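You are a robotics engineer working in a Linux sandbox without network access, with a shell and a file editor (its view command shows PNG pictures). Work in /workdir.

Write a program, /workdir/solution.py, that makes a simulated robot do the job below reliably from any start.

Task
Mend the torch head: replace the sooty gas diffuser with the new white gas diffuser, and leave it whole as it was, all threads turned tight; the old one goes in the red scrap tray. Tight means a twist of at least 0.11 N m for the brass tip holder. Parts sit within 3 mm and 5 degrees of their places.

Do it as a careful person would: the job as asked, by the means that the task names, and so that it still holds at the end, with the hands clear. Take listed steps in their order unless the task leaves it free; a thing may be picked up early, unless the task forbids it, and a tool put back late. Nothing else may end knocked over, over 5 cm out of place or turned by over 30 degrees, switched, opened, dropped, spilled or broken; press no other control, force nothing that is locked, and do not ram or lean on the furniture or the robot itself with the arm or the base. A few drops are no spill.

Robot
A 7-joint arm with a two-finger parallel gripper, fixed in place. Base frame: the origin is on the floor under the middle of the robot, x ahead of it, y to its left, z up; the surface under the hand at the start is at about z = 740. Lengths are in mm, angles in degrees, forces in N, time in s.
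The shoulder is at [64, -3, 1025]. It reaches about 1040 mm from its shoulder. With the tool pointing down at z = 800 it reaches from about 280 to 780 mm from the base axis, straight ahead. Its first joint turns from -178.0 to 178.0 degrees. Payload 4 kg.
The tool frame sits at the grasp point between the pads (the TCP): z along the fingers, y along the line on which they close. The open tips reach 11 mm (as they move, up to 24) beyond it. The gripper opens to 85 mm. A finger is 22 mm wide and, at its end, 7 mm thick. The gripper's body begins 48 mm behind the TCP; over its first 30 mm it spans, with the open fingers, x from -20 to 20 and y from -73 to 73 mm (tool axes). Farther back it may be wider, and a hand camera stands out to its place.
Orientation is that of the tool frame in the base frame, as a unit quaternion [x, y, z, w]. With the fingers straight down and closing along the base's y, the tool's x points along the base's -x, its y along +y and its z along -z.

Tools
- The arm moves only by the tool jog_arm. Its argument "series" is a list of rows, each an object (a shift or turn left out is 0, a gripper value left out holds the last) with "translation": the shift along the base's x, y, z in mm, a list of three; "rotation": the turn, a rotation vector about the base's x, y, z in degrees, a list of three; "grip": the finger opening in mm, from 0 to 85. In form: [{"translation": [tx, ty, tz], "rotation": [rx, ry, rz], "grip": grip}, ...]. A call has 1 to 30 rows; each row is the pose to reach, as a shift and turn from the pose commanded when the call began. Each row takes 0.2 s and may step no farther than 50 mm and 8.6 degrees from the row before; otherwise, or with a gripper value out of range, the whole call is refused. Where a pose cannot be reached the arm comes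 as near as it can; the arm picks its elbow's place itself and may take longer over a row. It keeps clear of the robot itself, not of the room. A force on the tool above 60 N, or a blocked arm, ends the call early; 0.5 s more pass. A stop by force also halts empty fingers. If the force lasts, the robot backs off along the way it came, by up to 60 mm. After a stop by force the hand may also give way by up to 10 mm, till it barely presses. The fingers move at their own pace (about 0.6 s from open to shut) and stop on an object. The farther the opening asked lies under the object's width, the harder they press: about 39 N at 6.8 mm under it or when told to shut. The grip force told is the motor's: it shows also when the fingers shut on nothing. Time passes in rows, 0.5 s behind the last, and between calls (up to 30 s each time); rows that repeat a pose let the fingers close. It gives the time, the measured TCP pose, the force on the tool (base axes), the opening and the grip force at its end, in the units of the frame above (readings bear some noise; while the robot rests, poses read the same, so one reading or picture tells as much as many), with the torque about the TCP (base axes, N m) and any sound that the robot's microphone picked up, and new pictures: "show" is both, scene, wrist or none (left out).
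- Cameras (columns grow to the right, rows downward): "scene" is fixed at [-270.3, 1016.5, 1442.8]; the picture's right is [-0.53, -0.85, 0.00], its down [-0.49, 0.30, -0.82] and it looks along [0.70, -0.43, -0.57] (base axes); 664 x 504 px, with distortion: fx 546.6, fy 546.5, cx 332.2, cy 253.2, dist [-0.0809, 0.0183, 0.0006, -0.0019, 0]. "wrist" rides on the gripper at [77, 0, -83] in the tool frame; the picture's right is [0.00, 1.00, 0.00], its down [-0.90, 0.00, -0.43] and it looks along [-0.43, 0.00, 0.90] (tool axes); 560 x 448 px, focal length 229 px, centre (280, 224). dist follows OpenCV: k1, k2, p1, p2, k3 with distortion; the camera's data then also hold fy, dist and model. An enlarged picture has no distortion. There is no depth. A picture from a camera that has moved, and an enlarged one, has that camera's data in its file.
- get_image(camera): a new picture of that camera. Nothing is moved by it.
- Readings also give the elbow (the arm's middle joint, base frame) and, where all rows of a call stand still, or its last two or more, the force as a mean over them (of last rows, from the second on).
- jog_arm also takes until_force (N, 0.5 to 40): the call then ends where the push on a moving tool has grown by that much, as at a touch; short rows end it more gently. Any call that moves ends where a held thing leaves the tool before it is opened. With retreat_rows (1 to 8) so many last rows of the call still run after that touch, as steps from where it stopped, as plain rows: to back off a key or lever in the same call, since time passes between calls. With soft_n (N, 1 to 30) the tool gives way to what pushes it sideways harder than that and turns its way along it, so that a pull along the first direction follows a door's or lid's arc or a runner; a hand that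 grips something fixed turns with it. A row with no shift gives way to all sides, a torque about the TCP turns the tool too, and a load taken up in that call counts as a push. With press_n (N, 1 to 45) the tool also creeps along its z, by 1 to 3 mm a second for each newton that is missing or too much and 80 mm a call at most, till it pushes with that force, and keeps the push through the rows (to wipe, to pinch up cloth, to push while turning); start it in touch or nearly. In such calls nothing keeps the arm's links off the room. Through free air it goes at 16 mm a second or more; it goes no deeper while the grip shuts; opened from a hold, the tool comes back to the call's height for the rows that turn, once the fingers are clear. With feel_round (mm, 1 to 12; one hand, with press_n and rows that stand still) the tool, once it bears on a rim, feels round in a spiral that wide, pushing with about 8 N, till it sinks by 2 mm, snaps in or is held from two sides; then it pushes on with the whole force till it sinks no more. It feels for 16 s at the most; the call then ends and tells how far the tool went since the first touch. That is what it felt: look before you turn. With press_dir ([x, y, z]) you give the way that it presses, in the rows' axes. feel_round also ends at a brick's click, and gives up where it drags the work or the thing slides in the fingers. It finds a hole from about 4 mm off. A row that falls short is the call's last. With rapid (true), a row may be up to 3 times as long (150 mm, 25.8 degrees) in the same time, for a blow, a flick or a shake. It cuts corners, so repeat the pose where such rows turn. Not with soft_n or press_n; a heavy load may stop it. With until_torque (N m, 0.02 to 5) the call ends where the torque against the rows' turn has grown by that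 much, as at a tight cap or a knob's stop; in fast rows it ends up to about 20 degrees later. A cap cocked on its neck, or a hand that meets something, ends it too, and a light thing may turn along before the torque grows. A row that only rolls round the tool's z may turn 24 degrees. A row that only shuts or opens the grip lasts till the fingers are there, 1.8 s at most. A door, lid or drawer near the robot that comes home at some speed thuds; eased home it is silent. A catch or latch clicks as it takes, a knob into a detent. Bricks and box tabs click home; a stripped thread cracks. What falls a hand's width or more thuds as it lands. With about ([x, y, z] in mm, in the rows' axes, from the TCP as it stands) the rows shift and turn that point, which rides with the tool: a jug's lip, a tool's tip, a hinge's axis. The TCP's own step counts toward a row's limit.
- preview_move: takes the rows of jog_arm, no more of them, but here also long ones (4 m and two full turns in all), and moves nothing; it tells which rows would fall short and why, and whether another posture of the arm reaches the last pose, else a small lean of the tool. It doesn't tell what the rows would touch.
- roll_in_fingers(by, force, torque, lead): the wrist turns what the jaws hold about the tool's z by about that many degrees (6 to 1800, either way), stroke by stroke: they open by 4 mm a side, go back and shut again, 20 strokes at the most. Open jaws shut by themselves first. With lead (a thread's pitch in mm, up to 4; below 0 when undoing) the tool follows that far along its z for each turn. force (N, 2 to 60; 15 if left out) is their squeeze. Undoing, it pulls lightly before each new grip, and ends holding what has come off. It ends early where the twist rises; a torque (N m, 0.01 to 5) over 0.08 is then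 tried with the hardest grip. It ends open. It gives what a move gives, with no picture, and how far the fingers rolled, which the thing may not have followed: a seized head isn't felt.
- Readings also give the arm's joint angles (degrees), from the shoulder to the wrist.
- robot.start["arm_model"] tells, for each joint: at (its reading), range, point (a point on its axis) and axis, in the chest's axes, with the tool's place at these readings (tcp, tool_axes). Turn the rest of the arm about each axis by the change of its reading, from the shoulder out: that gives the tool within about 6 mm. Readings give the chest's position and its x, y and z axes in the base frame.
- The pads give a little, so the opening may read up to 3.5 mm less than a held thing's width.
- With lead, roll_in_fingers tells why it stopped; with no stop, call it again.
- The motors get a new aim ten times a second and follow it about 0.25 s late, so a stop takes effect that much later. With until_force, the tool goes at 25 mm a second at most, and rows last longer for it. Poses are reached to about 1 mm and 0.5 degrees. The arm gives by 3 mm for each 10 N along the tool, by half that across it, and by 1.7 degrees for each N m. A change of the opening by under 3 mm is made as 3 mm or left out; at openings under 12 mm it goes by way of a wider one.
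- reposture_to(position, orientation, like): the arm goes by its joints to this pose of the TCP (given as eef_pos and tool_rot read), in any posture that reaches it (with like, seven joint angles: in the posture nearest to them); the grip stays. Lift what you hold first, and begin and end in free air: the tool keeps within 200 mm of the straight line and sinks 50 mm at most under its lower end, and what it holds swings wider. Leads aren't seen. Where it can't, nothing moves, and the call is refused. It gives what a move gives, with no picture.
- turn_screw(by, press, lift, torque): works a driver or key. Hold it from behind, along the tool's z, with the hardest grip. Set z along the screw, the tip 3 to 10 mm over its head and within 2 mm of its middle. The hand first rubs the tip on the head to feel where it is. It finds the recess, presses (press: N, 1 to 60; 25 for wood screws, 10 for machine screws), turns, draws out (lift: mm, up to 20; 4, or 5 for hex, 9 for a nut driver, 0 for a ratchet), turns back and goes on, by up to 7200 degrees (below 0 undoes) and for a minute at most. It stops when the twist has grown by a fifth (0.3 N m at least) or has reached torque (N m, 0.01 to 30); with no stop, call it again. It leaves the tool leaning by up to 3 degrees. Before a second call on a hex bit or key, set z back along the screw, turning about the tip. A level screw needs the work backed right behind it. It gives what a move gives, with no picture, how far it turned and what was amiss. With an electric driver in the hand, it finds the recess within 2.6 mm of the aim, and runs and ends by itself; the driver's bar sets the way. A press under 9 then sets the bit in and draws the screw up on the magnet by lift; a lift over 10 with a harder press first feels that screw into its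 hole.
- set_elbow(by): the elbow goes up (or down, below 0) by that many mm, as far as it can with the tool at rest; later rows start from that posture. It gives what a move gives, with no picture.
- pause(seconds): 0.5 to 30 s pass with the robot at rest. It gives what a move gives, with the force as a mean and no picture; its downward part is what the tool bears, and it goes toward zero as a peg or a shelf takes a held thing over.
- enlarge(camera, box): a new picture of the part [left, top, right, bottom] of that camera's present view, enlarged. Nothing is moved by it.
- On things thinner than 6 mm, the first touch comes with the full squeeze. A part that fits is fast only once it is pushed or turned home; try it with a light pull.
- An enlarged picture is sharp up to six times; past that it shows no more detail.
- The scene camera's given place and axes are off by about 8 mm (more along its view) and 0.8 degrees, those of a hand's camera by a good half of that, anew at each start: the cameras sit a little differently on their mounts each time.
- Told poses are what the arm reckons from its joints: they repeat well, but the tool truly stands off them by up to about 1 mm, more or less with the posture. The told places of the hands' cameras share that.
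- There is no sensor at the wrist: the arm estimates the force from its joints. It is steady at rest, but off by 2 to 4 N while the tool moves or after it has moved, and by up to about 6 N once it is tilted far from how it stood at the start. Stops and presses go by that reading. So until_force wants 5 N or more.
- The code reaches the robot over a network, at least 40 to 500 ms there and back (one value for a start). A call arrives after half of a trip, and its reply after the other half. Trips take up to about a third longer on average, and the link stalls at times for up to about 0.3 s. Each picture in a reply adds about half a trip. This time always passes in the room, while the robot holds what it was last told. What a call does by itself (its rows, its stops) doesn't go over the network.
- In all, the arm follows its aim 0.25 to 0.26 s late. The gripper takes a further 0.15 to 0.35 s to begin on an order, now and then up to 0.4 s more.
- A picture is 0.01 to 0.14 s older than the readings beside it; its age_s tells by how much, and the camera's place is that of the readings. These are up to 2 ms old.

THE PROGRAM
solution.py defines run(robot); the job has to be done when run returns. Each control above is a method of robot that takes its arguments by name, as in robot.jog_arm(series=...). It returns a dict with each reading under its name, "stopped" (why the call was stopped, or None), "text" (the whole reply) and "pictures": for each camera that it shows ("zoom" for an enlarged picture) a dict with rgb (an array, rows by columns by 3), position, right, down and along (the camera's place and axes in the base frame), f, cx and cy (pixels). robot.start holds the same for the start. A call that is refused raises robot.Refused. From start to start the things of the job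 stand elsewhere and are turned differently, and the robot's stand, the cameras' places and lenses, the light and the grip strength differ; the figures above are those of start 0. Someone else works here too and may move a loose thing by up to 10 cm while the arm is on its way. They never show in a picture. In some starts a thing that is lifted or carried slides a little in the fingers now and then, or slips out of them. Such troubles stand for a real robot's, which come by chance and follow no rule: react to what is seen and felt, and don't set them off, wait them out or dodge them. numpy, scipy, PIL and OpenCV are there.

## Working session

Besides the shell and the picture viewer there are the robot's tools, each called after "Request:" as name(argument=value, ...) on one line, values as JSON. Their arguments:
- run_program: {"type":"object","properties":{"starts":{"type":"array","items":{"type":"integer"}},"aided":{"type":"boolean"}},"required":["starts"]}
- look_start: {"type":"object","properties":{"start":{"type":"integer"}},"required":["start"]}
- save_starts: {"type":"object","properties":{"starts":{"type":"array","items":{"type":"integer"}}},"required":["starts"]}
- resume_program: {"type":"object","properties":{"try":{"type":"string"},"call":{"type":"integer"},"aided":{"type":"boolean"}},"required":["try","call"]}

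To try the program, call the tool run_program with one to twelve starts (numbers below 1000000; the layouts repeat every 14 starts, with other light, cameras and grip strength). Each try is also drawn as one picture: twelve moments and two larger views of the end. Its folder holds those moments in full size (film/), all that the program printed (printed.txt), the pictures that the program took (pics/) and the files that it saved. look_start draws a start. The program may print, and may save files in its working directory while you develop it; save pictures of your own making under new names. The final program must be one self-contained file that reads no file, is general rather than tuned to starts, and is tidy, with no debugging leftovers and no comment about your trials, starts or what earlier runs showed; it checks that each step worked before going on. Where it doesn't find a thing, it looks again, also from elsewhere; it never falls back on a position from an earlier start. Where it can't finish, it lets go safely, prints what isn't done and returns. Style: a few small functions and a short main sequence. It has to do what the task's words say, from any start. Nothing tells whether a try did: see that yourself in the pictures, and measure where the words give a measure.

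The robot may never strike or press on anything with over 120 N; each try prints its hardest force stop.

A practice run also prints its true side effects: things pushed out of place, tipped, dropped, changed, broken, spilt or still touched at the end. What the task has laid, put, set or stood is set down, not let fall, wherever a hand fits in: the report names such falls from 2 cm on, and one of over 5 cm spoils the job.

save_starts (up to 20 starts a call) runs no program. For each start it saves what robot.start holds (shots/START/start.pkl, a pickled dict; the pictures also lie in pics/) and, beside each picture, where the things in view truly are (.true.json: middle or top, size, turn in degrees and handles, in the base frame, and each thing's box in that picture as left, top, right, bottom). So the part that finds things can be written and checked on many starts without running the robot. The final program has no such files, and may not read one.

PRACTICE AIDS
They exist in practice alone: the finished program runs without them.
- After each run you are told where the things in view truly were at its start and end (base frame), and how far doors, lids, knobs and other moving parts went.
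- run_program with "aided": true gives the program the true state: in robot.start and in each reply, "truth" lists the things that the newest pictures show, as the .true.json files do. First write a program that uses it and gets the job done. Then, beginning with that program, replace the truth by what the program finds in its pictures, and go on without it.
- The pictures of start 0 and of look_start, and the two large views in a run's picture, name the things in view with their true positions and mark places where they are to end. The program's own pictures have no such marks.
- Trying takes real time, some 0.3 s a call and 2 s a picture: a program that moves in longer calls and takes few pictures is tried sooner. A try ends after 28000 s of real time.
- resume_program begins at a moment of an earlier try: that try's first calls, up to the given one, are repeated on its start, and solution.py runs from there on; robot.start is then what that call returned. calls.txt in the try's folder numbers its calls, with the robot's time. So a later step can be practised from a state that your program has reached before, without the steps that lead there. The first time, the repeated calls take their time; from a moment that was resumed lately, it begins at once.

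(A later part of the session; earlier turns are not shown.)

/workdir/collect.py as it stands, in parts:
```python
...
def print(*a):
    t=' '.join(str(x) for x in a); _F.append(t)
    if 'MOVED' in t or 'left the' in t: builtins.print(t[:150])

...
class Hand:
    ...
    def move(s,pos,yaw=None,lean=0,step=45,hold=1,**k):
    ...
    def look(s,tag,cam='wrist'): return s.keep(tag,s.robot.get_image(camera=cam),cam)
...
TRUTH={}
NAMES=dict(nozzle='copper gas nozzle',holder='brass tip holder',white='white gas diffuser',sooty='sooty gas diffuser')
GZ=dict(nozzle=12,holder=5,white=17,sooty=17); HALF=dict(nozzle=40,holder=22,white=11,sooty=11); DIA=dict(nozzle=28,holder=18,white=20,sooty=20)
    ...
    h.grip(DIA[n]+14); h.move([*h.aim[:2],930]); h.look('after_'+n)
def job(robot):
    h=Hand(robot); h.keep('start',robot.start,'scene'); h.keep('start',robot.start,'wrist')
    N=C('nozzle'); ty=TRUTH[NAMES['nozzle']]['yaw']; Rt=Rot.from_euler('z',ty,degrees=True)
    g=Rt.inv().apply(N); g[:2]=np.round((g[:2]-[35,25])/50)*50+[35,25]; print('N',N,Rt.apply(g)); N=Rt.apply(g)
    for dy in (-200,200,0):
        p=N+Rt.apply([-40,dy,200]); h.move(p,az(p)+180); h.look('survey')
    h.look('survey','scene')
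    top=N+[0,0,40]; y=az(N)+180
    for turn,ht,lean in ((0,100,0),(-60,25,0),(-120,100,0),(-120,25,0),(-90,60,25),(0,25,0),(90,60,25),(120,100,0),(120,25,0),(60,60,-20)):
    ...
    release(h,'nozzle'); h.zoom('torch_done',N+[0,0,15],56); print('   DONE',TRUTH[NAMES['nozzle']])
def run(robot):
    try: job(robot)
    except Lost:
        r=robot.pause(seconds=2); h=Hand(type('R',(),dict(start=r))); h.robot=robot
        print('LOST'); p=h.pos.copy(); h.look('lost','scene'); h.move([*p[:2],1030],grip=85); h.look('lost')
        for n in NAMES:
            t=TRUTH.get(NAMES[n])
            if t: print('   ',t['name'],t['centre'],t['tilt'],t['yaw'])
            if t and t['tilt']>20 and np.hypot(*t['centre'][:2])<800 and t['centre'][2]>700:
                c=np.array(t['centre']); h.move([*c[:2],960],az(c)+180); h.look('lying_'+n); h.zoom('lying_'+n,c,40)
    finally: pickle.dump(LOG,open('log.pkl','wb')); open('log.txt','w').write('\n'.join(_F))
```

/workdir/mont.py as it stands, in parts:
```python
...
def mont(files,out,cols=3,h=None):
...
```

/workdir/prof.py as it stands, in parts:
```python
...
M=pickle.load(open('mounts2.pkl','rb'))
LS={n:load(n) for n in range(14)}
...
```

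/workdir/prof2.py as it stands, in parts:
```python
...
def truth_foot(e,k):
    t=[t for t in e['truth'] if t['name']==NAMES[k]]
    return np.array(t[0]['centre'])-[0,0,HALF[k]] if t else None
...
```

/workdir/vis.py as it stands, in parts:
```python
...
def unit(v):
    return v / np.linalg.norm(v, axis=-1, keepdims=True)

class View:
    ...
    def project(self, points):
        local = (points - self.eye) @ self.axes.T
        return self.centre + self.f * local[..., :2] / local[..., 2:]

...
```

View /workdir/v/a.png

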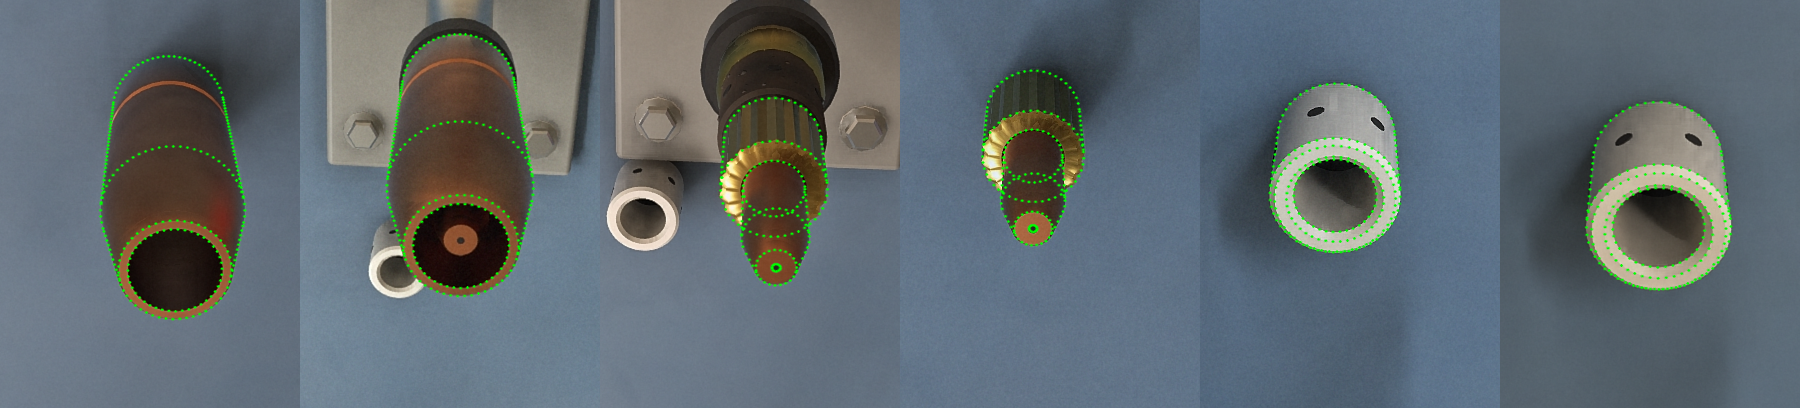

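```bash
cd /workdir; cat > col.py <<'EOF'
from prof2 import *
PROF=dict(nozzle=[(13.7,0.5),(13.7,58),(9.5,80),(7.9,80)],holder=[(8.7,.45),(8.7,19.1),(5.05,19.1),(5.05,35.5),(2.9,44),(.6,44)],white=[(9.9,.5),(9.9,21),(9.15,22),(7.3,22),(6.3,20.9)])
PROF['sooty']=PROF['white']
def sil(v,prof,foot,axis):
    m=np.zeros(v.rgb.shape[:2],np.uint8); u=unit(np.cross(axis,[.3,.5,.1])); w=np.cross(axis,u); phi=np.linspace(0,6.283,24)[:,None]
    C=[v.project(foot+h*axis+r*(np.cos(phi)*u+np.sin(phi)*w)) for r,h in prof]
    for a,b in zip(C,C[1:]): cv2.fillConvexPoly(m,cv2.convexHull(np.vstack([a,b]).round().astype(np.int32)),1)
    return m>0
def feats(rgb):
    l=np.log(cv2.GaussianBlur(rgb.astype(np.float32),(0,0),.8)+8)
    f=np.dstack([l[...,0]-l[...,2],l[...,0]-l[...,1],l.mean(2)])
    s=f[::4,::4].reshape(-1,3); s=s[(s[:,0]<-.12)&(s[:,2]>3.9)]
    ref=np.median(s,0); return f-ref,ref
if __name__=='__main__':
  S={k:[] for k in PROF}
  for n in range(14):
    refs=[]
    for e in LS[n]:
        f,ref=feats(e['pic']['rgb'])
        if e['tag'] in('start','survey','stand_white','stand_nozzle'): refs.append(ref)
        for k in PROF:
            if e['tag'] in('stand_'+k,'near_'+k):
                ft=truth_foot(e,k)
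                if ft is None: continue
                v=View(e['pic'],M[n][:6]); m=cv2.erode(sil(v,PROF[k],ft,UP).astype(np.uint8),np.ones((3,3)))>0
                if m.sum()>20: S[k].append(np.percentile(f[m],[15,50,85],axis=0))
    print(n,'scene',refs[0],'wrist',refs[1],refs[3],refs[-2],refs[-1])
  for k in S:
    A=np.array(S[k]); print(k); 
    for j,nm in enumerate(('R/B','R/G','lum')): print('  ',nm,'p15',np.percentile(A[:,0,j],[5,50,95]),'p50',np.percentile(A[:,1,j],[5,50,95]),'p85',np.percentile(A[:,2,j],[5,50,95]))
  ims=[]
  for e in ([e for e in LS[6] if e['tag']=='lost'][1],[e for e in LS[12] if e['tag']=='after_sooty'][0],LS[13][0]):
    f,_=feats(e['pic']['rgb']); ims.append(bgr(e))
    for j,(a,b) in enumerate(((-.3,2),(-.3,1.5),(-1.5,1.2))): ims.append(cv2.applyColorMap(np.clip((f[...,j]-a)/(b-a)*255,0,255).astype(np.uint8),cv2.COLORMAP_TURBO))
  mont(ims,'v/a.png',4,330)
EOF
python3 col.py
```

```text
0 scene [-0.28 -0.15  4.67] wrist [-0.23 -0.12  4.88] [-0.21 -0.11  4.93] [-0.2  -0.1   4.89] [-0.23 -0.12  4.8 ]
1 scene [-0.23 -0.13  4.71] wrist [-0.24 -0.12  4.87] [-0.23 -0.12  4.99] [-0.26 -0.13  4.78] [-0.21 -0.1   4.81]
2 scene [-0.24 -0.13  4.77] wrist [-0.34 -0.18  4.88] [-0.34 -0.18  4.92] [-0.36 -0.19  4.74] [-0.3  -0.16  4.7 ]
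3 scene [-0.25 -0.14  4.64] wrist [-0.28 -0.17  4.82] [-0.28 -0.17  4.92] [-0.3  -0.18  4.73] [-0.26 -0.15  4.83]
4 scene [-0.23 -0.12  4.83] wrist [-0.22 -0.12  4.59] [-0.21 -0.11  4.72] [-0.25 -0.13  4.52] [-0.18 -0.09  4.54]
5 scene [-0.29 -0.16  4.91] wrist [-0.32 -0.18  4.91] [-0.3  -0.17  4.9 ] [-0.3  -0.17  4.8 ] [-0.35 -0.2   4.86]
6 scene [-0.31 -0.17  4.89] wrist [-0.24 -0.13  4.83] [-0.23 -0.13  4.97] [-0.31 -0.17  4.85] [-0.22 -0.12  4.94]
7 scene [-0.23 -0.12  4.73] wrist [-0.27 -0.14  4.81] [-0.26 -0.14  4.88] [-0.28 -0.15  4.83] [-0.24 -0.13  4.76]
8 scene [-0.26 -0.15  4.71] wrist [-0.22 -0.13  4.8 ] [-0.21 -0.12  4.83] [-0.23 -0.13  4.68] [-0.18 -0.1   4.75]
9 scene [-0.34 -0.19  4.74] wrist [-0.27 -0.14  4.87] [-0.26 -0.13  5.02] [-0.3  -0.15  4.85] [-0.23 -0.12  4.86]
10 scene [-0.28 -0.15  4.69] wrist [-0.28 -0.15  4.74] [-0.28 -0.15  4.89] [-0.31 -0.16  4.81] [-0.25 -0.13  4.78]
11 scene [-0.28 -0.15  4.77] wrist [-0.29 -0.16  4.91] [-0.28 -0.16  4.94] [-0.33 -0.18  4.83] [-0.26 -0.14  4.77]
12 scene [-0.26 -0.15  4.82] wrist [-0.25 -0.13  4.93] [-0.24 -0.13  5.05] [-0.28 -0.15  4.89] [-0.22 -0.11  4.84]
13 scene [-0.17 -0.09  4.87] wrist [-0.26 -0.14  5.04] [-0.23 -0.13  5.06] [-0.28 -0.15  4.95] [-0.22 -0.12  4.95]
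nozzle
   R/B p15 [0.39 0.5  0.57] p50 [0.63 0.82 0.87] p85 [0.96 1.07 1.13]
   R/G p15 [0.25 0.3  0.34] p50 [0.37 0.47 0.49] p85 [0.55 0.63 0.68]
   lum p15 [-1.74 -1.29 -0.88] p50 [-0.7  -0.64 -0.59] p85 [-0.52 -0.44 -0.36]
holder
   R/B p15 [0.41 0.45 0.47] p50 [0.78 0.81 0.84] p85 [1.05 1.14 1.21]
   R/G p15 [0.09 0.1  0.13] p50 [0.37 0.39 0.4 ] p85 [0.49 0.54 0.56]
   lum p15 [-0.94 -0.89 -0.85] p50 [-0.73 -0.7  -0.66] p85 [-0.34 -0.2  -0.07]
white
   R/B p15 [0.31 0.34 0.37] p50 [0.36 0.39 0.42] p85 [0.43 0.45 0.47]
   R/G p15 [0.15 0.17 0.19] p50 [0.18 0.2  0.21] p85 [0.21 0.22 0.23]
   lum p15 [-0.5  -0.28 -0.11] p50 [0.19 0.32 0.41] p85 [0.49 0.56 0.62]
sooty
   R/B p15 [0.49 0.51 0.52] p50 [0.56 0.58 0.6 ] p85 [1.1  1.13 1.16]
   R/G p15 [0.25 0.26 0.27] p50 [0.29 0.29 0.3 ] p85 [0.38 0.39 0.4 ]
   lum p15 [-1.32 -1.24 -1.19] p50 [-1.04 -0.96 -0.89] p85 [-0.5  -0.43 -0.38]
numpy/_core/fromnumeric.py:3860: RuntimeWarning: Mean of empty slice.
  return _methods._mean(a, axis=axis, dtype=dtype,
numpy/_core/_methods.py:136: RuntimeWarning: invalid value encountered in divide
  ret = um.true_divide(
```

View /workdir/v/a.png

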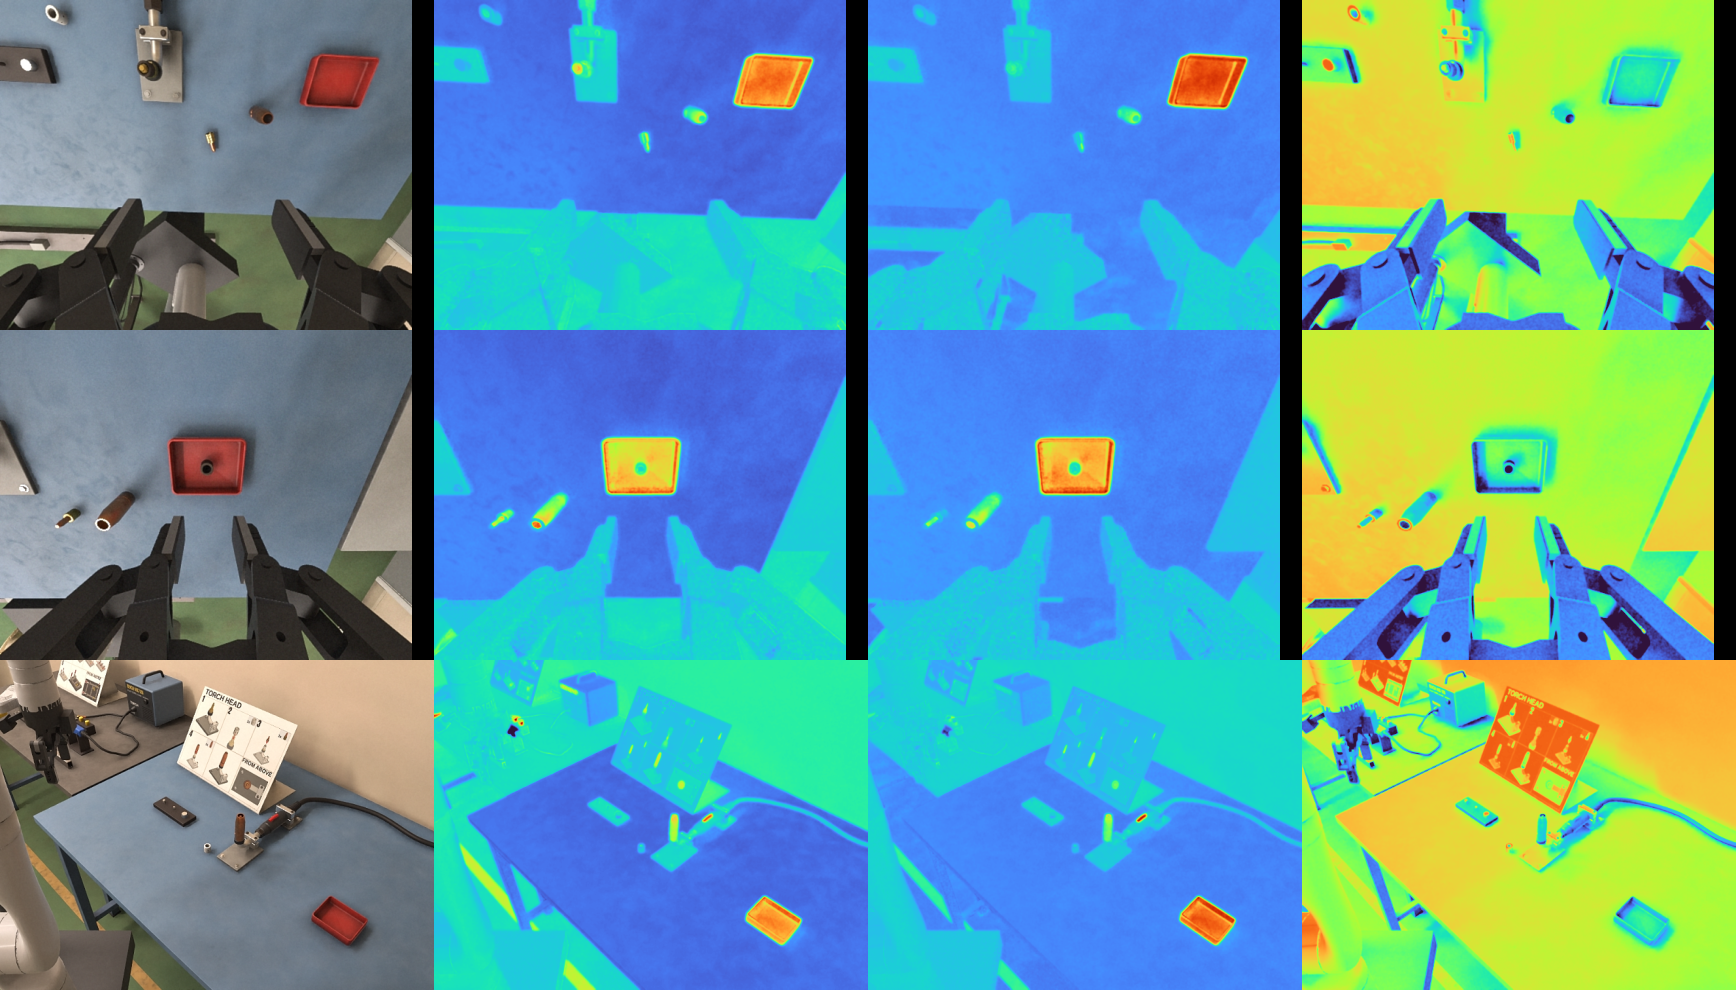

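```bash
cd /workdir; d=runs/011_start3; for k in "white over" "holder over" "nozzle over"; do t=$(grep -B1 "INHAND $k" $d/log.txt | grep move | tail -1 | cut -d' ' -f2); echo $k $t $(grep " $t s" $d/calls.txt); done
python3 - <<'EOF'
s=open('collect.py').read()
s=s[:s.index('def job(robot)')].replace("if 'MOVED' in t or 'left the' in t: builtins.print(t[:150])","pass")
s+='''
def run(robot):
    h=Hand(robot); w=h.r['gripper_width']; N=np.array([585.,25])
    n='nozzle' if w>24 else 'white' if w>18.6 else 'holder'
    z0={'white':822,'holder':849,'nozzle':816}[n]+HALF[n]+GZ[n]; up={'white':36,'holder':10,'nozzle':78}[n]
    h.move([*N,z0+up]); h.move([*N,z0+up])
    for ang in (0,90):
      for d in (1,1.7,2.4,3.2):
        xy=N+d*np.array([np.cos(np.radians(ang)),np.sin(np.radians(ang))])
        h.move([*xy,z0+up]); e=h.pos[:2]-N
        r=h.move([*xy,z0-8],step=4,hold=0,until_force=6); h.look('x'); t=TRUTH[NAMES[n]]
        builtins.print(n,ang,d,e.round(1),'dz %.1f'%(h.pos[2]-z0),(h.pos[:2]-N).round(1),r['contact_force'],t['centre'],t['tilt'])
        h.move([*h.pos[:2],z0+up],step=10)
'''
open('solution.py','w').write(s)
EOF
```

```text
white over 246.4 101 246.4 s jog_arm
holder over 266.4 119 266.4 s jog_arm
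nozzle over 400.7 138 400.7 s jog_arm
```

```bash
cd /workdir && ls && ls -d runs/* | tail -20 && cat solution.py && cat vis.py
```

```text
body.py
cal1.py
cal2.py
cal3.py
col.py
collect.py
data.py
lib0.py
mont.py
mounts.pkl
mounts2.pkl
pics
prof.py
prof2.py
runs
shots
solution.py
start0
v
vis.py
runs/004_start2
runs/005_start2
runs/006_start2
runs/007_start2
runs/008_start2
runs/009_start2
runs/010_start0
runs/010_start11
runs/011_start1
runs/011_start10
runs/011_start12
runs/011_start13
runs/011_start2
runs/011_start3
runs/011_start4
runs/011_start5
runs/011_start6
runs/011_start7
runs/011_start8
runs/011_start9
import numpy as np, cv2, pickle
from scipy.spatial.transform import Rotation as Rot
DOWN=Rot.from_quat([0,1,0,0])
def attitude(yaw,lean=0): return Rot.from_euler('ZY',[yaw,lean],degrees=True)*DOWN
def az(p): return np.degrees(np.arctan2(p[1],p[0]))
def wrap(a): return (a+180)%360-180
LOG=[]
import builtins
_F=[]
def print(*a):
    t=' '.join(str(x) for x in a); _F.append(t)
    pass

class Lost(Exception): pass
class Hand:
    def __init__(s,robot):
        s.robot=robot; s.note(robot.start); s.aim=s.pos.copy(); s.aimrot=s.rot
    def note(s,r,tag=''):
        s.r=r; s.pos=np.array(r['eef_pos'],float); s.rot=Rot.from_quat(r['tool_rot'])
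        ex=[l for l in r['text'].split('\n') if not l.startswith(('clock','eef_pos','tool_rot','contact_force','wrist_torque','gripper_width','gripper_force','elbow','chest','joint','mean force'))]
        print(tag,r['clock'],r['eef_pos'],(s.rot*DOWN.inv()).as_euler('ZYX',degrees=True).round(1).tolist(),'F',r['contact_force'],'w',r['gripper_width'],r['gripper_force'],'J',r['joint angles'][2],r['joint angles'][6],[x[:70] for x in ex] or '')
        return r
    def move(s,pos,yaw=None,lean=0,step=45,hold=1,**k):
        grip=k.pop('grip',None)
        pos=np.array(pos,float); y0,l0,_=(s.aimrot*DOWN.inv()).as_euler('ZYX',degrees=True)
        dy=0
        if yaw is not None:
            j=s.r['joint angles'][6]-wrap(az(pos)-az(s.pos))
            dy=wrap(j+yaw-y0)-j
        p0=s.aim.copy(); n=max(1,int(np.ceil(max(np.linalg.norm(pos-p0)/step,np.hypot(dy,lean-l0)/7.8))))
        fr=list(np.arange(1,n+1)/n)+[1]*hold
        for i in range(0,len(fr),21):
            rows=[]
            for f in fr[i:i+21]:
                p=p0+(pos-p0)*f; R=attitude(y0+dy*f,l0+(lean-l0)*f)
                rows.append(dict(translation=(p-s.aim).tolist(),rotation=(R*s.aimrot.inv()).as_rotvec(degrees=True).tolist()))
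                if grip is not None: rows[-1]['grip']=grip
            r=s.note(s.robot.jog_arm(series=rows,**k),'move')
            if r['stopped']:
                s.aim=s.pos.copy(); s.aimrot=s.rot
                if 'left the tool' in r['stopped']: raise Lost()
                return r
            s.aim=p; s.aimrot=R
        if np.linalg.norm(r['contact_force'])<4: s.aim=s.aim+0.4*(s.pos-s.aim)
        return r
    def grip(s,g): return s.note(s.robot.jog_arm(series=[dict(grip=g)]),'grip')
    def roll(s,**k):
        r=s.note(s.robot.roll_in_fingers(**k),'roll'); s.aim=s.pos.copy(); s.aimrot=s.rot; return r
    def keep(s,tag,r,key):
        c=dict(r['pictures'][key]); LOG.append(dict(tag=tag,pic=c,pos=s.pos.copy(),quat=s.rot.as_quat(),w=s.r['gripper_width'],truth=r.get('truth'),joints=s.r['joint angles']))
        for t in r.get('truth',[]):
            if 'centre' in t:
                old=TRUTH.get(t['name']); TRUTH[t['name']]=t
                if old and ('tray' in t['name'] or 'block' in t['name']) and old['centre']!=t['centre']: print('   MOVED',old,t)
        return c
    def look(s,tag,cam='wrist'): return s.keep(tag,s.robot.get_image(camera=cam),cam)
    def zoom(s,tag,P,half):
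        d=s.rot.inv().apply(np.array(P)-s.pos)-[77,0,-83]
        z=d@[-.43,0,.903]; u=280+228.8*d[1]/z; v=224+228.8*(d@[-.903,0,-.43])/z
        box=[int(u-half*1.25),int(v-half),int(u-half*1.25)+int(2.5*half),int(v-half)+2*half]
        return s.keep(tag,s.robot.enlarge(camera='wrist',box=box),'zoom')
TRUTH={}
NAMES=dict(nozzle='copper gas nozzle',holder='brass tip holder',white='white gas diffuser',sooty='sooty gas diffuser')
GZ=dict(nozzle=12,holder=5,white=17,sooty=17); HALF=dict(nozzle=40,holder=22,white=11,sooty=11); DIA=dict(nozzle=28,holder=18,white=20,sooty=20)
def C(n): return np.array(TRUTH[NAMES[n]]['centre'])
def inhand(h,n,tag):
    h.zoom('hand_'+n+'_'+tag,h.pos-[0,0,GZ[n]-(3 if n!='nozzle' else 12)],56 if n!='nozzle' else 80)
    t=TRUTH[NAMES[n]]
    print('   INHAND',n,tag,h.rot.inv().apply(np.array(t['centre'])-h.pos).round(1),t['tilt'])
def take(h,n,c,yaw,lift,exact=False):
    for k in range(2):
        h.move([*c[:2],max(h.pos[2],930)]if k==0 else [*c[:2],h.pos[2]],yaw,grip=60)
        h.move(c+[0,0,HALF[n]+45]); h.look('near_'+n); 
        if exact: break
        c2=C(n)
        if np.linalg.norm(c2-c)>3: print('   MOVED',n,c,c2); c=c2; h.move([*h.pos[:2],930]); continue
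        break
    h.zoom('stand_'+n,c+[0,0,HALF[n]*.3],48 if n!='nozzle' else 56)
    h.move(c+[0,0,GZ[n]],step=15,grip=DIA[n]+14); h.grip(0)
    inhand(h,n,'grasp')
    h.move(h.pos+[0,0,14],step=4)
    h.move([*h.aim[:2],lift],step=25)
    inhand(h,n,'lifted')
def put(h,n,xy,z,yaw=None,above=25):
    h.move([*xy,h.aim[2]],yaw); inhand(h,n,'over')
    zt=z+HALF[n]+GZ[n]
    if h.aim[2]>zt+above+5: h.move([*xy,zt+above])
    h.move([*xy,zt-12],step=3,hold=0,until_force=6); inhand(h,n,'down')
def release(h,n):
    h.grip(DIA[n]+14); h.move([*h.aim[:2],930]); h.look('after_'+n)

def run(robot):
    h=Hand(robot); w=h.r['gripper_width']; N=np.array([585.,25])
    n='nozzle' if w>24 else 'white' if w>18.6 else 'holder'
    z0={'white':822,'holder':849,'nozzle':816}[n]+HALF[n]+GZ[n]; up={'white':36,'holder':10,'nozzle':78}[n]
    h.move([*N,z0+up]); h.move([*N,z0+up])
    for ang in (0,90):
      for d in (1,1.7,2.4,3.2):
        xy=N+d*np.array([np.cos(np.radians(ang)),np.sin(np.radians(ang))])
        h.move([*xy,z0+up]); e=h.pos[:2]-N
        r=h.move([*xy,z0-8],step=4,hold=0,until_force=6); h.look('x'); t=TRUTH[NAMES[n]]
        builtins.print(n,ang,d,e.round(1),'dz %.1f'%(h.pos[2]-z0),(h.pos[:2]-N).round(1),r['contact_force'],t['centre'],t['tilt'])
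        h.move([*h.pos[:2],z0+up],step=10)
import cv2
import numpy as np
from scipy.optimize import least_squares, minimize
from scipy.spatial.transform import Rotation as Rot
UP = np.array([0.0, 0.0, 1.0])

def unit(v):
    return v / np.linalg.norm(v, axis=-1, keepdims=True)

class View:
    def __init__(self, picture, mount=np.zeros(6)):
        self.picture = picture
        self.rgb = np.asarray(picture["rgb"])
        told = np.array([picture["right"], picture["down"], picture["along"]], float)
        self.axes = Rot.from_rotvec(mount[3:], degrees=True).as_matrix().T @ told
        self.eye = np.asarray(picture["position"], float) + mount[:3] @ told
        self.f = picture["f"]
        self.centre = np.array([picture["cx"], picture["cy"]]) - 0.5
        self.tensors = {}

    def project(self, points):
        local = (points - self.eye) @ self.axes.T
        return self.centre + self.f * local[..., :2] / local[..., 2:]

    def ray(self, pixel):
        return np.append((pixel - self.centre) / self.f, 1) @ self.axes

    def at_height(self, pixel, z):
        ray = self.ray(pixel)
        return self.eye + ray * (z - self.eye[2]) / ray[2]

    def scale(self, point):
        return self.f / ((point - self.eye) @ self.axes[2])

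    def edges(self, pixels, normals, blur):
        blur = round(max(blur, 0.8), 1)
        if blur not in self.tensors:
            smooth = cv2.GaussianBlur(np.sqrt(self.rgb.astype(np.float32) + 4), (0, 0), blur)
            gx, gy = (cv2.Sobel(smooth, -1, *d, scale=blur / 8) for d in ((1, 0), (0, 1)))
            self.tensors[blur] = np.dstack([(gx * gx).sum(2), (gx * gy).sum(2), (gy * gy).sum(2)])
        pixels = pixels.reshape(-1, len(normals), 2).astype(np.float32)
        j = cv2.remap(self.tensors[blur], pixels, None, cv2.INTER_LINEAR)
        nx, ny = normals.T
        across = j[..., 0] * nx * nx + 2 * j[..., 1] * nx * ny + j[..., 2] * ny * ny
        along = j[..., 0] + j[..., 2] - across
        g = np.maximum(np.sqrt(np.abs(across)) - np.sqrt(np.abs(along)), 0)
        return g / (g + 0.4)

def outline(profile, foot, axis, eye):
    u = unit(np.cross(axis, np.cross(eye - foot + [1e-3, 2e-3, 0], axis))); v = np.cross(axis, u)
    eu, eh = (eye - foot) @ u, (eye - foot) @ axis
    prof = np.array(profile, float)
    d = np.diff(prof, axis=0)
    pts, tans = [], []
    for i, (r, h) in enumerate(prof):
        phi = np.linspace(0, 2 * np.pi, int(12 + 4 * r), endpoint=False) + 0.05
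        seen = np.zeros(len(phi), bool)
        for dr, dh in d[max(i - 1, 0):i + 1]:
            seen |= dh * (eu * np.cos(phi) - r) - dr * (eh - h) > 0
        c, s = np.cos(phi[seen, None]), np.sin(phi[seen, None])
        pts.append(foot + h * axis + r * (c * u + s * v)); tans.append(c * v - s * u)
    for (r, h), (dr, dh) in zip(prof, d):
        if dh > 3:
            c = (r + dr * (eh - h) / dh) / eu
            if abs(c) < 1:
                t = (np.arange(int(dh / 2))[:, None] + 0.5) / int(dh / 2)
                for s in (np.sqrt(1 - c * c), -np.sqrt(1 - c * c)):
                    radial = c * u + s * v
                    pts.append(foot + (h + dh * t) * axis + (r + dr * t) * radial)
                    tans.append(np.tile(unit(dh * axis + dr * radial), (len(t), 1)))
    return np.vstack(pts), np.vstack(tans)

def contour(view, profile, foot, axis):
    pts, tans = outline(profile, foot, axis, view.eye)
    px = view.project(pts)
    t = unit(view.project(pts + 0.01 * tans) - px)
    return px, np.column_stack([-t[:, 1], t[:, 0]])

def support(view, profile, foot, axis, blur):
    return view.edges(*contour(view, profile, foot, axis), blur).mean()

def slide_search(view, profile, foot, axis, reach):
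    s = view.scale(foot)
    px, n = contour(view, profile, foot, axis)
    g = np.arange(-reach, reach + .1, 0.6) * s
    shifts = np.stack(np.meshgrid(g, g), -1).reshape(-1, 1, 2)
    score = view.edges(px + shifts, n, 0.5 * s).mean(1)
    k = score.argmax()
    return score[k], shifts[k, 0]

def refine(view, profile, pose, x, steps):
    s = view.scale(pose(x)[0])
    for blur in (0.5, 0.15):
        cost = lambda y: -support(view, profile, *pose(y), blur * s)
        simplex = np.vstack([x, x + np.diag(steps) * 2 * blur])
        res = minimize(cost, x, method="Nelder-Mead", options=dict(initial_simplex=simplex, xatol=0.02, fatol=1e-4))
        x = res.x
    return x, -res.fun

def draw(view, profile, foot, axis, img=None, k=1):
    img = cv2.resize(np.ascontiguousarray(view.rgb[..., ::-1]),None,fx=k,fy=k,interpolation=cv2.INTER_CUBIC) if img is None else img
    for p in contour(view, profile, foot, axis)[0]:
        cv2.circle(img, tuple(np.round(((p+.5)*k-.5) * 16).astype(int).tolist()), 12, (0, 255, 0), -1, cv2.LINE_AA, 4)
    return img
```

```bash
cd /workdir && cat collect.py && cat cal3.py && cat data.py && cat mont.py
```

```text
import numpy as np, cv2, pickle
from scipy.spatial.transform import Rotation as Rot
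DOWN=Rot.from_quat([0,1,0,0])
def attitude(yaw,lean=0): return Rot.from_euler('ZY',[yaw,lean],degrees=True)*DOWN
def az(p): return np.degrees(np.arctan2(p[1],p[0]))
def wrap(a): return (a+180)%360-180
LOG=[]
import builtins
_F=[]
def print(*a):
    t=' '.join(str(x) for x in a); _F.append(t)
    if 'MOVED' in t or 'left the' in t: builtins.print(t[:150])

class Lost(Exception): pass
class Hand:
    def __init__(s,robot):
        s.robot=robot; s.note(robot.start); s.aim=s.pos.copy(); s.aimrot=s.rot
    def note(s,r,tag=''):
        s.r=r; s.pos=np.array(r['eef_pos'],float); s.rot=Rot.from_quat(r['tool_rot'])
        ex=[l for l in r['text'].split('\n') if not l.startswith(('clock','eef_pos','tool_rot','contact_force','wrist_torque','gripper_width','gripper_force','elbow','chest','joint','mean force'))]
        print(tag,r['clock'],r['eef_pos'],(s.rot*DOWN.inv()).as_euler('ZYX',degrees=True).round(1).tolist(),'F',r['contact_force'],'w',r['gripper_width'],r['gripper_force'],'J',r['joint angles'][2],r['joint angles'][6],[x[:70] for x in ex] or '')
        return r
    def move(s,pos,yaw=None,lean=0,step=45,hold=1,**k):
        grip=k.pop('grip',None)
        pos=np.array(pos,float); y0,l0,_=(s.aimrot*DOWN.inv()).as_euler('ZYX',degrees=True)
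        dy=0
        if yaw is not None:
            j=s.r['joint angles'][6]-wrap(az(pos)-az(s.pos))
            dy=wrap(j+yaw-y0)-j
        p0=s.aim.copy(); n=max(1,int(np.ceil(max(np.linalg.norm(pos-p0)/step,np.hypot(dy,lean-l0)/7.8))))
        fr=list(np.arange(1,n+1)/n)+[1]*hold
        for i in range(0,len(fr),21):
            rows=[]
            for f in fr[i:i+21]:
                p=p0+(pos-p0)*f; R=attitude(y0+dy*f,l0+(lean-l0)*f)
                rows.append(dict(translation=(p-s.aim).tolist(),rotation=(R*s.aimrot.inv()).as_rotvec(degrees=True).tolist()))
                if grip is not None: rows[-1]['grip']=grip
            r=s.note(s.robot.jog_arm(series=rows,**k),'move')
            if r['stopped']:
                s.aim=s.pos.copy(); s.aimrot=s.rot
                if 'left the tool' in r['stopped']: raise Lost()
                return r
            s.aim=p; s.aimrot=R
        if np.linalg.norm(r['contact_force'])<4: s.aim=s.aim+0.4*(s.pos-s.aim)
        return r
    def grip(s,g): return s.note(s.robot.jog_arm(series=[dict(grip=g)]),'grip')
    def roll(s,**k):
        r=s.note(s.robot.roll_in_fingers(**k),'roll'); s.aim=s.pos.copy(); s.aimrot=s.rot; return r
    def keep(s,tag,r,key):
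        c=dict(r['pictures'][key]); LOG.append(dict(tag=tag,pic=c,pos=s.pos.copy(),quat=s.rot.as_quat(),w=s.r['gripper_width'],truth=r.get('truth'),joints=s.r['joint angles']))
        for t in r.get('truth',[]):
            if 'centre' in t:
                old=TRUTH.get(t['name']); TRUTH[t['name']]=t
                if old and ('tray' in t['name'] or 'block' in t['name']) and old['centre']!=t['centre']: print('   MOVED',old,t)
        return c
    def look(s,tag,cam='wrist'): return s.keep(tag,s.robot.get_image(camera=cam),cam)
    def zoom(s,tag,P,half):
        d=s.rot.inv().apply(np.array(P)-s.pos)-[77,0,-83]
        z=d@[-.43,0,.903]; u=280+228.8*d[1]/z; v=224+228.8*(d@[-.903,0,-.43])/z
        box=[int(u-half*1.25),int(v-half),int(u-half*1.25)+int(2.5*half),int(v-half)+2*half]
        return s.keep(tag,s.robot.enlarge(camera='wrist',box=box),'zoom')
TRUTH={}
NAMES=dict(nozzle='copper gas nozzle',holder='brass tip holder',white='white gas diffuser',sooty='sooty gas diffuser')
GZ=dict(nozzle=12,holder=5,white=17,sooty=17); HALF=dict(nozzle=40,holder=22,white=11,sooty=11); DIA=dict(nozzle=28,holder=18,white=20,sooty=20)
def C(n): return np.array(TRUTH[NAMES[n]]['centre'])
def inhand(h,n,tag):
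    h.zoom('hand_'+n+'_'+tag,h.pos-[0,0,GZ[n]-(3 if n!='nozzle' else 12)],56 if n!='nozzle' else 80)
    t=TRUTH[NAMES[n]]
    print('   INHAND',n,tag,h.rot.inv().apply(np.array(t['centre'])-h.pos).round(1),t['tilt'])
def take(h,n,c,yaw,lift,exact=False):
    for k in range(2):
        h.move([*c[:2],max(h.pos[2],930)]if k==0 else [*c[:2],h.pos[2]],yaw,grip=60)
        h.move(c+[0,0,HALF[n]+45]); h.look('near_'+n); 
        if exact: break
        c2=C(n)
        if np.linalg.norm(c2-c)>3: print('   MOVED',n,c,c2); c=c2; h.move([*h.pos[:2],930]); continue
        break
    h.zoom('stand_'+n,c+[0,0,HALF[n]*.3],48 if n!='nozzle' else 56)
    h.move(c+[0,0,GZ[n]],step=15,grip=DIA[n]+14); h.grip(0)
    inhand(h,n,'grasp')
    h.move(h.pos+[0,0,14],step=4)
    h.move([*h.aim[:2],lift],step=25)
    inhand(h,n,'lifted')
def put(h,n,xy,z,yaw=None,above=25):
    h.move([*xy,h.aim[2]],yaw); inhand(h,n,'over')
    zt=z+HALF[n]+GZ[n]
    if h.aim[2]>zt+above+5: h.move([*xy,zt+above])
    h.move([*xy,zt-12],step=3,hold=0,until_force=6); inhand(h,n,'down')
def release(h,n):
    h.grip(DIA[n]+14); h.move([*h.aim[:2],930]); h.look('after_'+n)
def job(robot):
    h=Hand(robot); h.keep('start',robot.start,'scene'); h.keep('start',robot.start,'wrist')
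    N=C('nozzle'); ty=TRUTH[NAMES['nozzle']]['yaw']; Rt=Rot.from_euler('z',ty,degrees=True)
    g=Rt.inv().apply(N); g[:2]=np.round((g[:2]-[35,25])/50)*50+[35,25]; print('N',N,Rt.apply(g)); N=Rt.apply(g)
    for dy in (-200,200,0):
        p=N+Rt.apply([-40,dy,200]); h.move(p,az(p)+180); h.look('survey')
    h.look('survey','scene')
    top=N+[0,0,40]; y=az(N)+180
    for turn,ht,lean in ((0,100,0),(-60,25,0),(-120,100,0),(-120,25,0),(-90,60,25),(0,25,0),(90,60,25),(120,100,0),(120,25,0),(60,60,-20)):
        R=attitude(y+turn,lean); h.move(top-R.apply([0,0,ht]),y+turn,lean); h.zoom('cal',top-[0,0,15],64 if ht<50 else 44)
    h.move(top+[0,0,50],y+60)
    take(h,'nozzle',N,y,955,True)
    pn=(N+Rt.apply([-60,-190,0]))[:2]; ph=(N+Rt.apply([-90,-90,0]))[:2]
    put(h,'nozzle',pn,740); release(h,'nozzle')
    h.move([*N[:2],930],y,grip=60); h.zoom('torch_holder',N+[0,0,15],48)
    h.move(N+[0,0,21],step=20,grip=30)
    for k in range(6):
        r=h.roll(by=-1800,lead=-1.25,force=20,torque=0.4)
        if r['stopped']: break
    inhand(h,'holder','off')
    h.move([*h.aim[:2],905],step=10); inhand(h,'holder','lifted')
    put(h,'holder',ph,740,y); release(h,'holder')
    take(h,'sooty',N-[0,0,17],y,905,True)
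    h.look('tray','scene'); T=np.array(TRUTH.get('red scrap tray',{'centre':N+Rt.apply([0,-330,0])})['centre'])
    put(h,'sooty',T[:2],744,ty+180); release(h,'sooty')
    h.move([*N[:2],930],y,grip=60); h.move([*N[:2],890]); h.zoom('torch_bare',N-[0,0,15],48); h.move([*N[:2],930])
    h.look('white','scene'); W=C('white'); d=W-N
    take(h,'white',W,az(d)+180 if np.hypot(*d[:2])<130 else ty,905)
    put(h,'white',N[:2],822,y,45); release(h,'white')
    take(h,'holder',C('holder'),y,905)
    put(h,'holder',N[:2],844,y,22)
    for k in range(4):
        r=h.roll(by=1800,lead=1.25,force=20,torque=0.2)
        if r['stopped']: break
    h.move([*h.aim[:2],930]); h.zoom('torch_holder2',N+[0,0,15],48); print('   HOLDER',TRUTH[NAMES['holder']])
    take(h,'nozzle',C('nozzle'),y,955)
    put(h,'nozzle',N[:2],810,y,90)
    h.move(h.aim-[0,0,16],step=1,hold=0,until_force=25); inhand(h,'nozzle','pushed')
    release(h,'nozzle'); h.zoom('torch_done',N+[0,0,15],56); print('   DONE',TRUTH[NAMES['nozzle']])
def run(robot):
    try: job(robot)
    except Lost:
        r=robot.pause(seconds=2); h=Hand(type('R',(),dict(start=r))); h.robot=robot
        print('LOST'); p=h.pos.copy(); h.look('lost','scene'); h.move([*p[:2],1030],grip=85); h.look('lost')
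        for n in NAMES:
            t=TRUTH.get(NAMES[n])
            if t: print('   ',t['name'],t['centre'],t['tilt'],t['yaw'])
            if t and t['tilt']>20 and np.hypot(*t['centre'][:2])<800 and t['centre'][2]>700:
                c=np.array(t['centre']); h.move([*c[:2],960],az(c)+180); h.look('lying_'+n); h.zoom('lying_'+n,c,40)
    finally: pickle.dump(LOG,open('log.pkl','wb')); open('log.txt','w').write('\n'.join(_F))
from cal1 import *
np.set_printoptions(precision=2,suppress=True,linewidth=200)
M=pickle.load(open('mounts.pkl','rb'))
RING=[(9.47,0),(7.88,0)]
def obs_of(L,x):
    top=x[6:]; out=[]
    for e in L:
        if e['tag'] not in('cal','survey') or e['pic']['rgb'].shape[1]!=560: continue
        v=View(e['pic'],x[:6]); sc,sh=slide_search(v,RING,top,UP,8)
        p0=v.at_height(v.project(top)+sh,top[2]); ray=unit(p0-v.eye)
        best=max((refine(v,RING,lambda y:(p0+[y[0],y[1],0]+ray*y[2],UP),np.array([0,0,d]),[1,1,8]) for d in (-8.,0.,8.)),key=lambda t:t[1]); y,q=best
        P=p0+[y[0],y[1],0]+ray*y[2]
        out.append((e['pic'],v.project(P),np.linalg.norm(P-v.eye),q,e['tag']))
    return out
def solve2(obs,top0,freef,freer):
    def res(x):
        r=[]
        for pic,px,d,q,tag in obs:
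            v=View(pic,x[:6]); v.f*=1+x[9]/100
            r+=list((v.project(x[6:9])-px)/v.scale(x[6:9])/(0.1 if tag=='cal' else .3))
            r.append((np.linalg.norm(x[6:9]-v.eye)-d*(1+x[9]/100)*(1+x[10]/100))/(1 if tag=='cal' else 50))
        return np.array(r+list(x[:3]/6)+list(x[3:6]/.5)+[(x[8]-top0[2])/10,x[9]/(3 if freef else .001),x[10]/(5 if freer else .001)])
    s=least_squares(res,np.r_[np.zeros(6),top0,0,0],loss='soft_l1'); return s.x,s.fun[:3*len(obs)].reshape(-1,3)
M2={}
for n in range(14):
    L=load(n); top=torch(L)+[0,0,40]; obs=obs_of(L,M[n])
    x,r=solve2(obs,top,False,True); x2,r2=solve2(obs,top,False,False); M2[n]=x2[:9]
    print(n,x[:6],x[6:9]-top,'f,r',x[9:],r.std(0),'|',x2[:6],x2[6:9]-top,r2.std(0))
pickle.dump(M2,open('mounts2.pkl','wb'))
import pickle,glob,numpy as np,cv2
from mont import mont
def load(n):
    d=[x for x in sorted(glob.glob('runs/01[01]_start%d'%n))][-1]
    return pickle.load(open(d+'/log.pkl','rb'))
def bgr(e): return np.ascontiguousarray(e['pic']['rgb'][...,::-1])
import sys, cv2, numpy as np
def mont(files,out,cols=3,h=None):
    ims=[cv2.imread(f) if isinstance(f,str) else f for f in files]
    if h: ims=[cv2.resize(i,(int(i.shape[1]*h/i.shape[0]),h),interpolation=cv2.INTER_AREA if i.shape[0]>h else cv2.INTER_CUBIC) for i in ims]
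    H=max(i.shape[0] for i in ims);W=max(i.shape[1] for i in ims)
    rows=(len(ims)+cols-1)//cols
    M=np.zeros((rows*H,cols*W,3),np.uint8)
    for k,i in enumerate(ims):
        r,c=divmod(k,cols);M[r*H:r*H+i.shape[0],c*W:c*W+i.shape[1]]=i
    cv2.imwrite(out,M)
if __name__=='__main__':
    mont(sys.argv[4:],sys.argv[1],int(sys.argv[2]),int(sys.argv[3]) or None)
```

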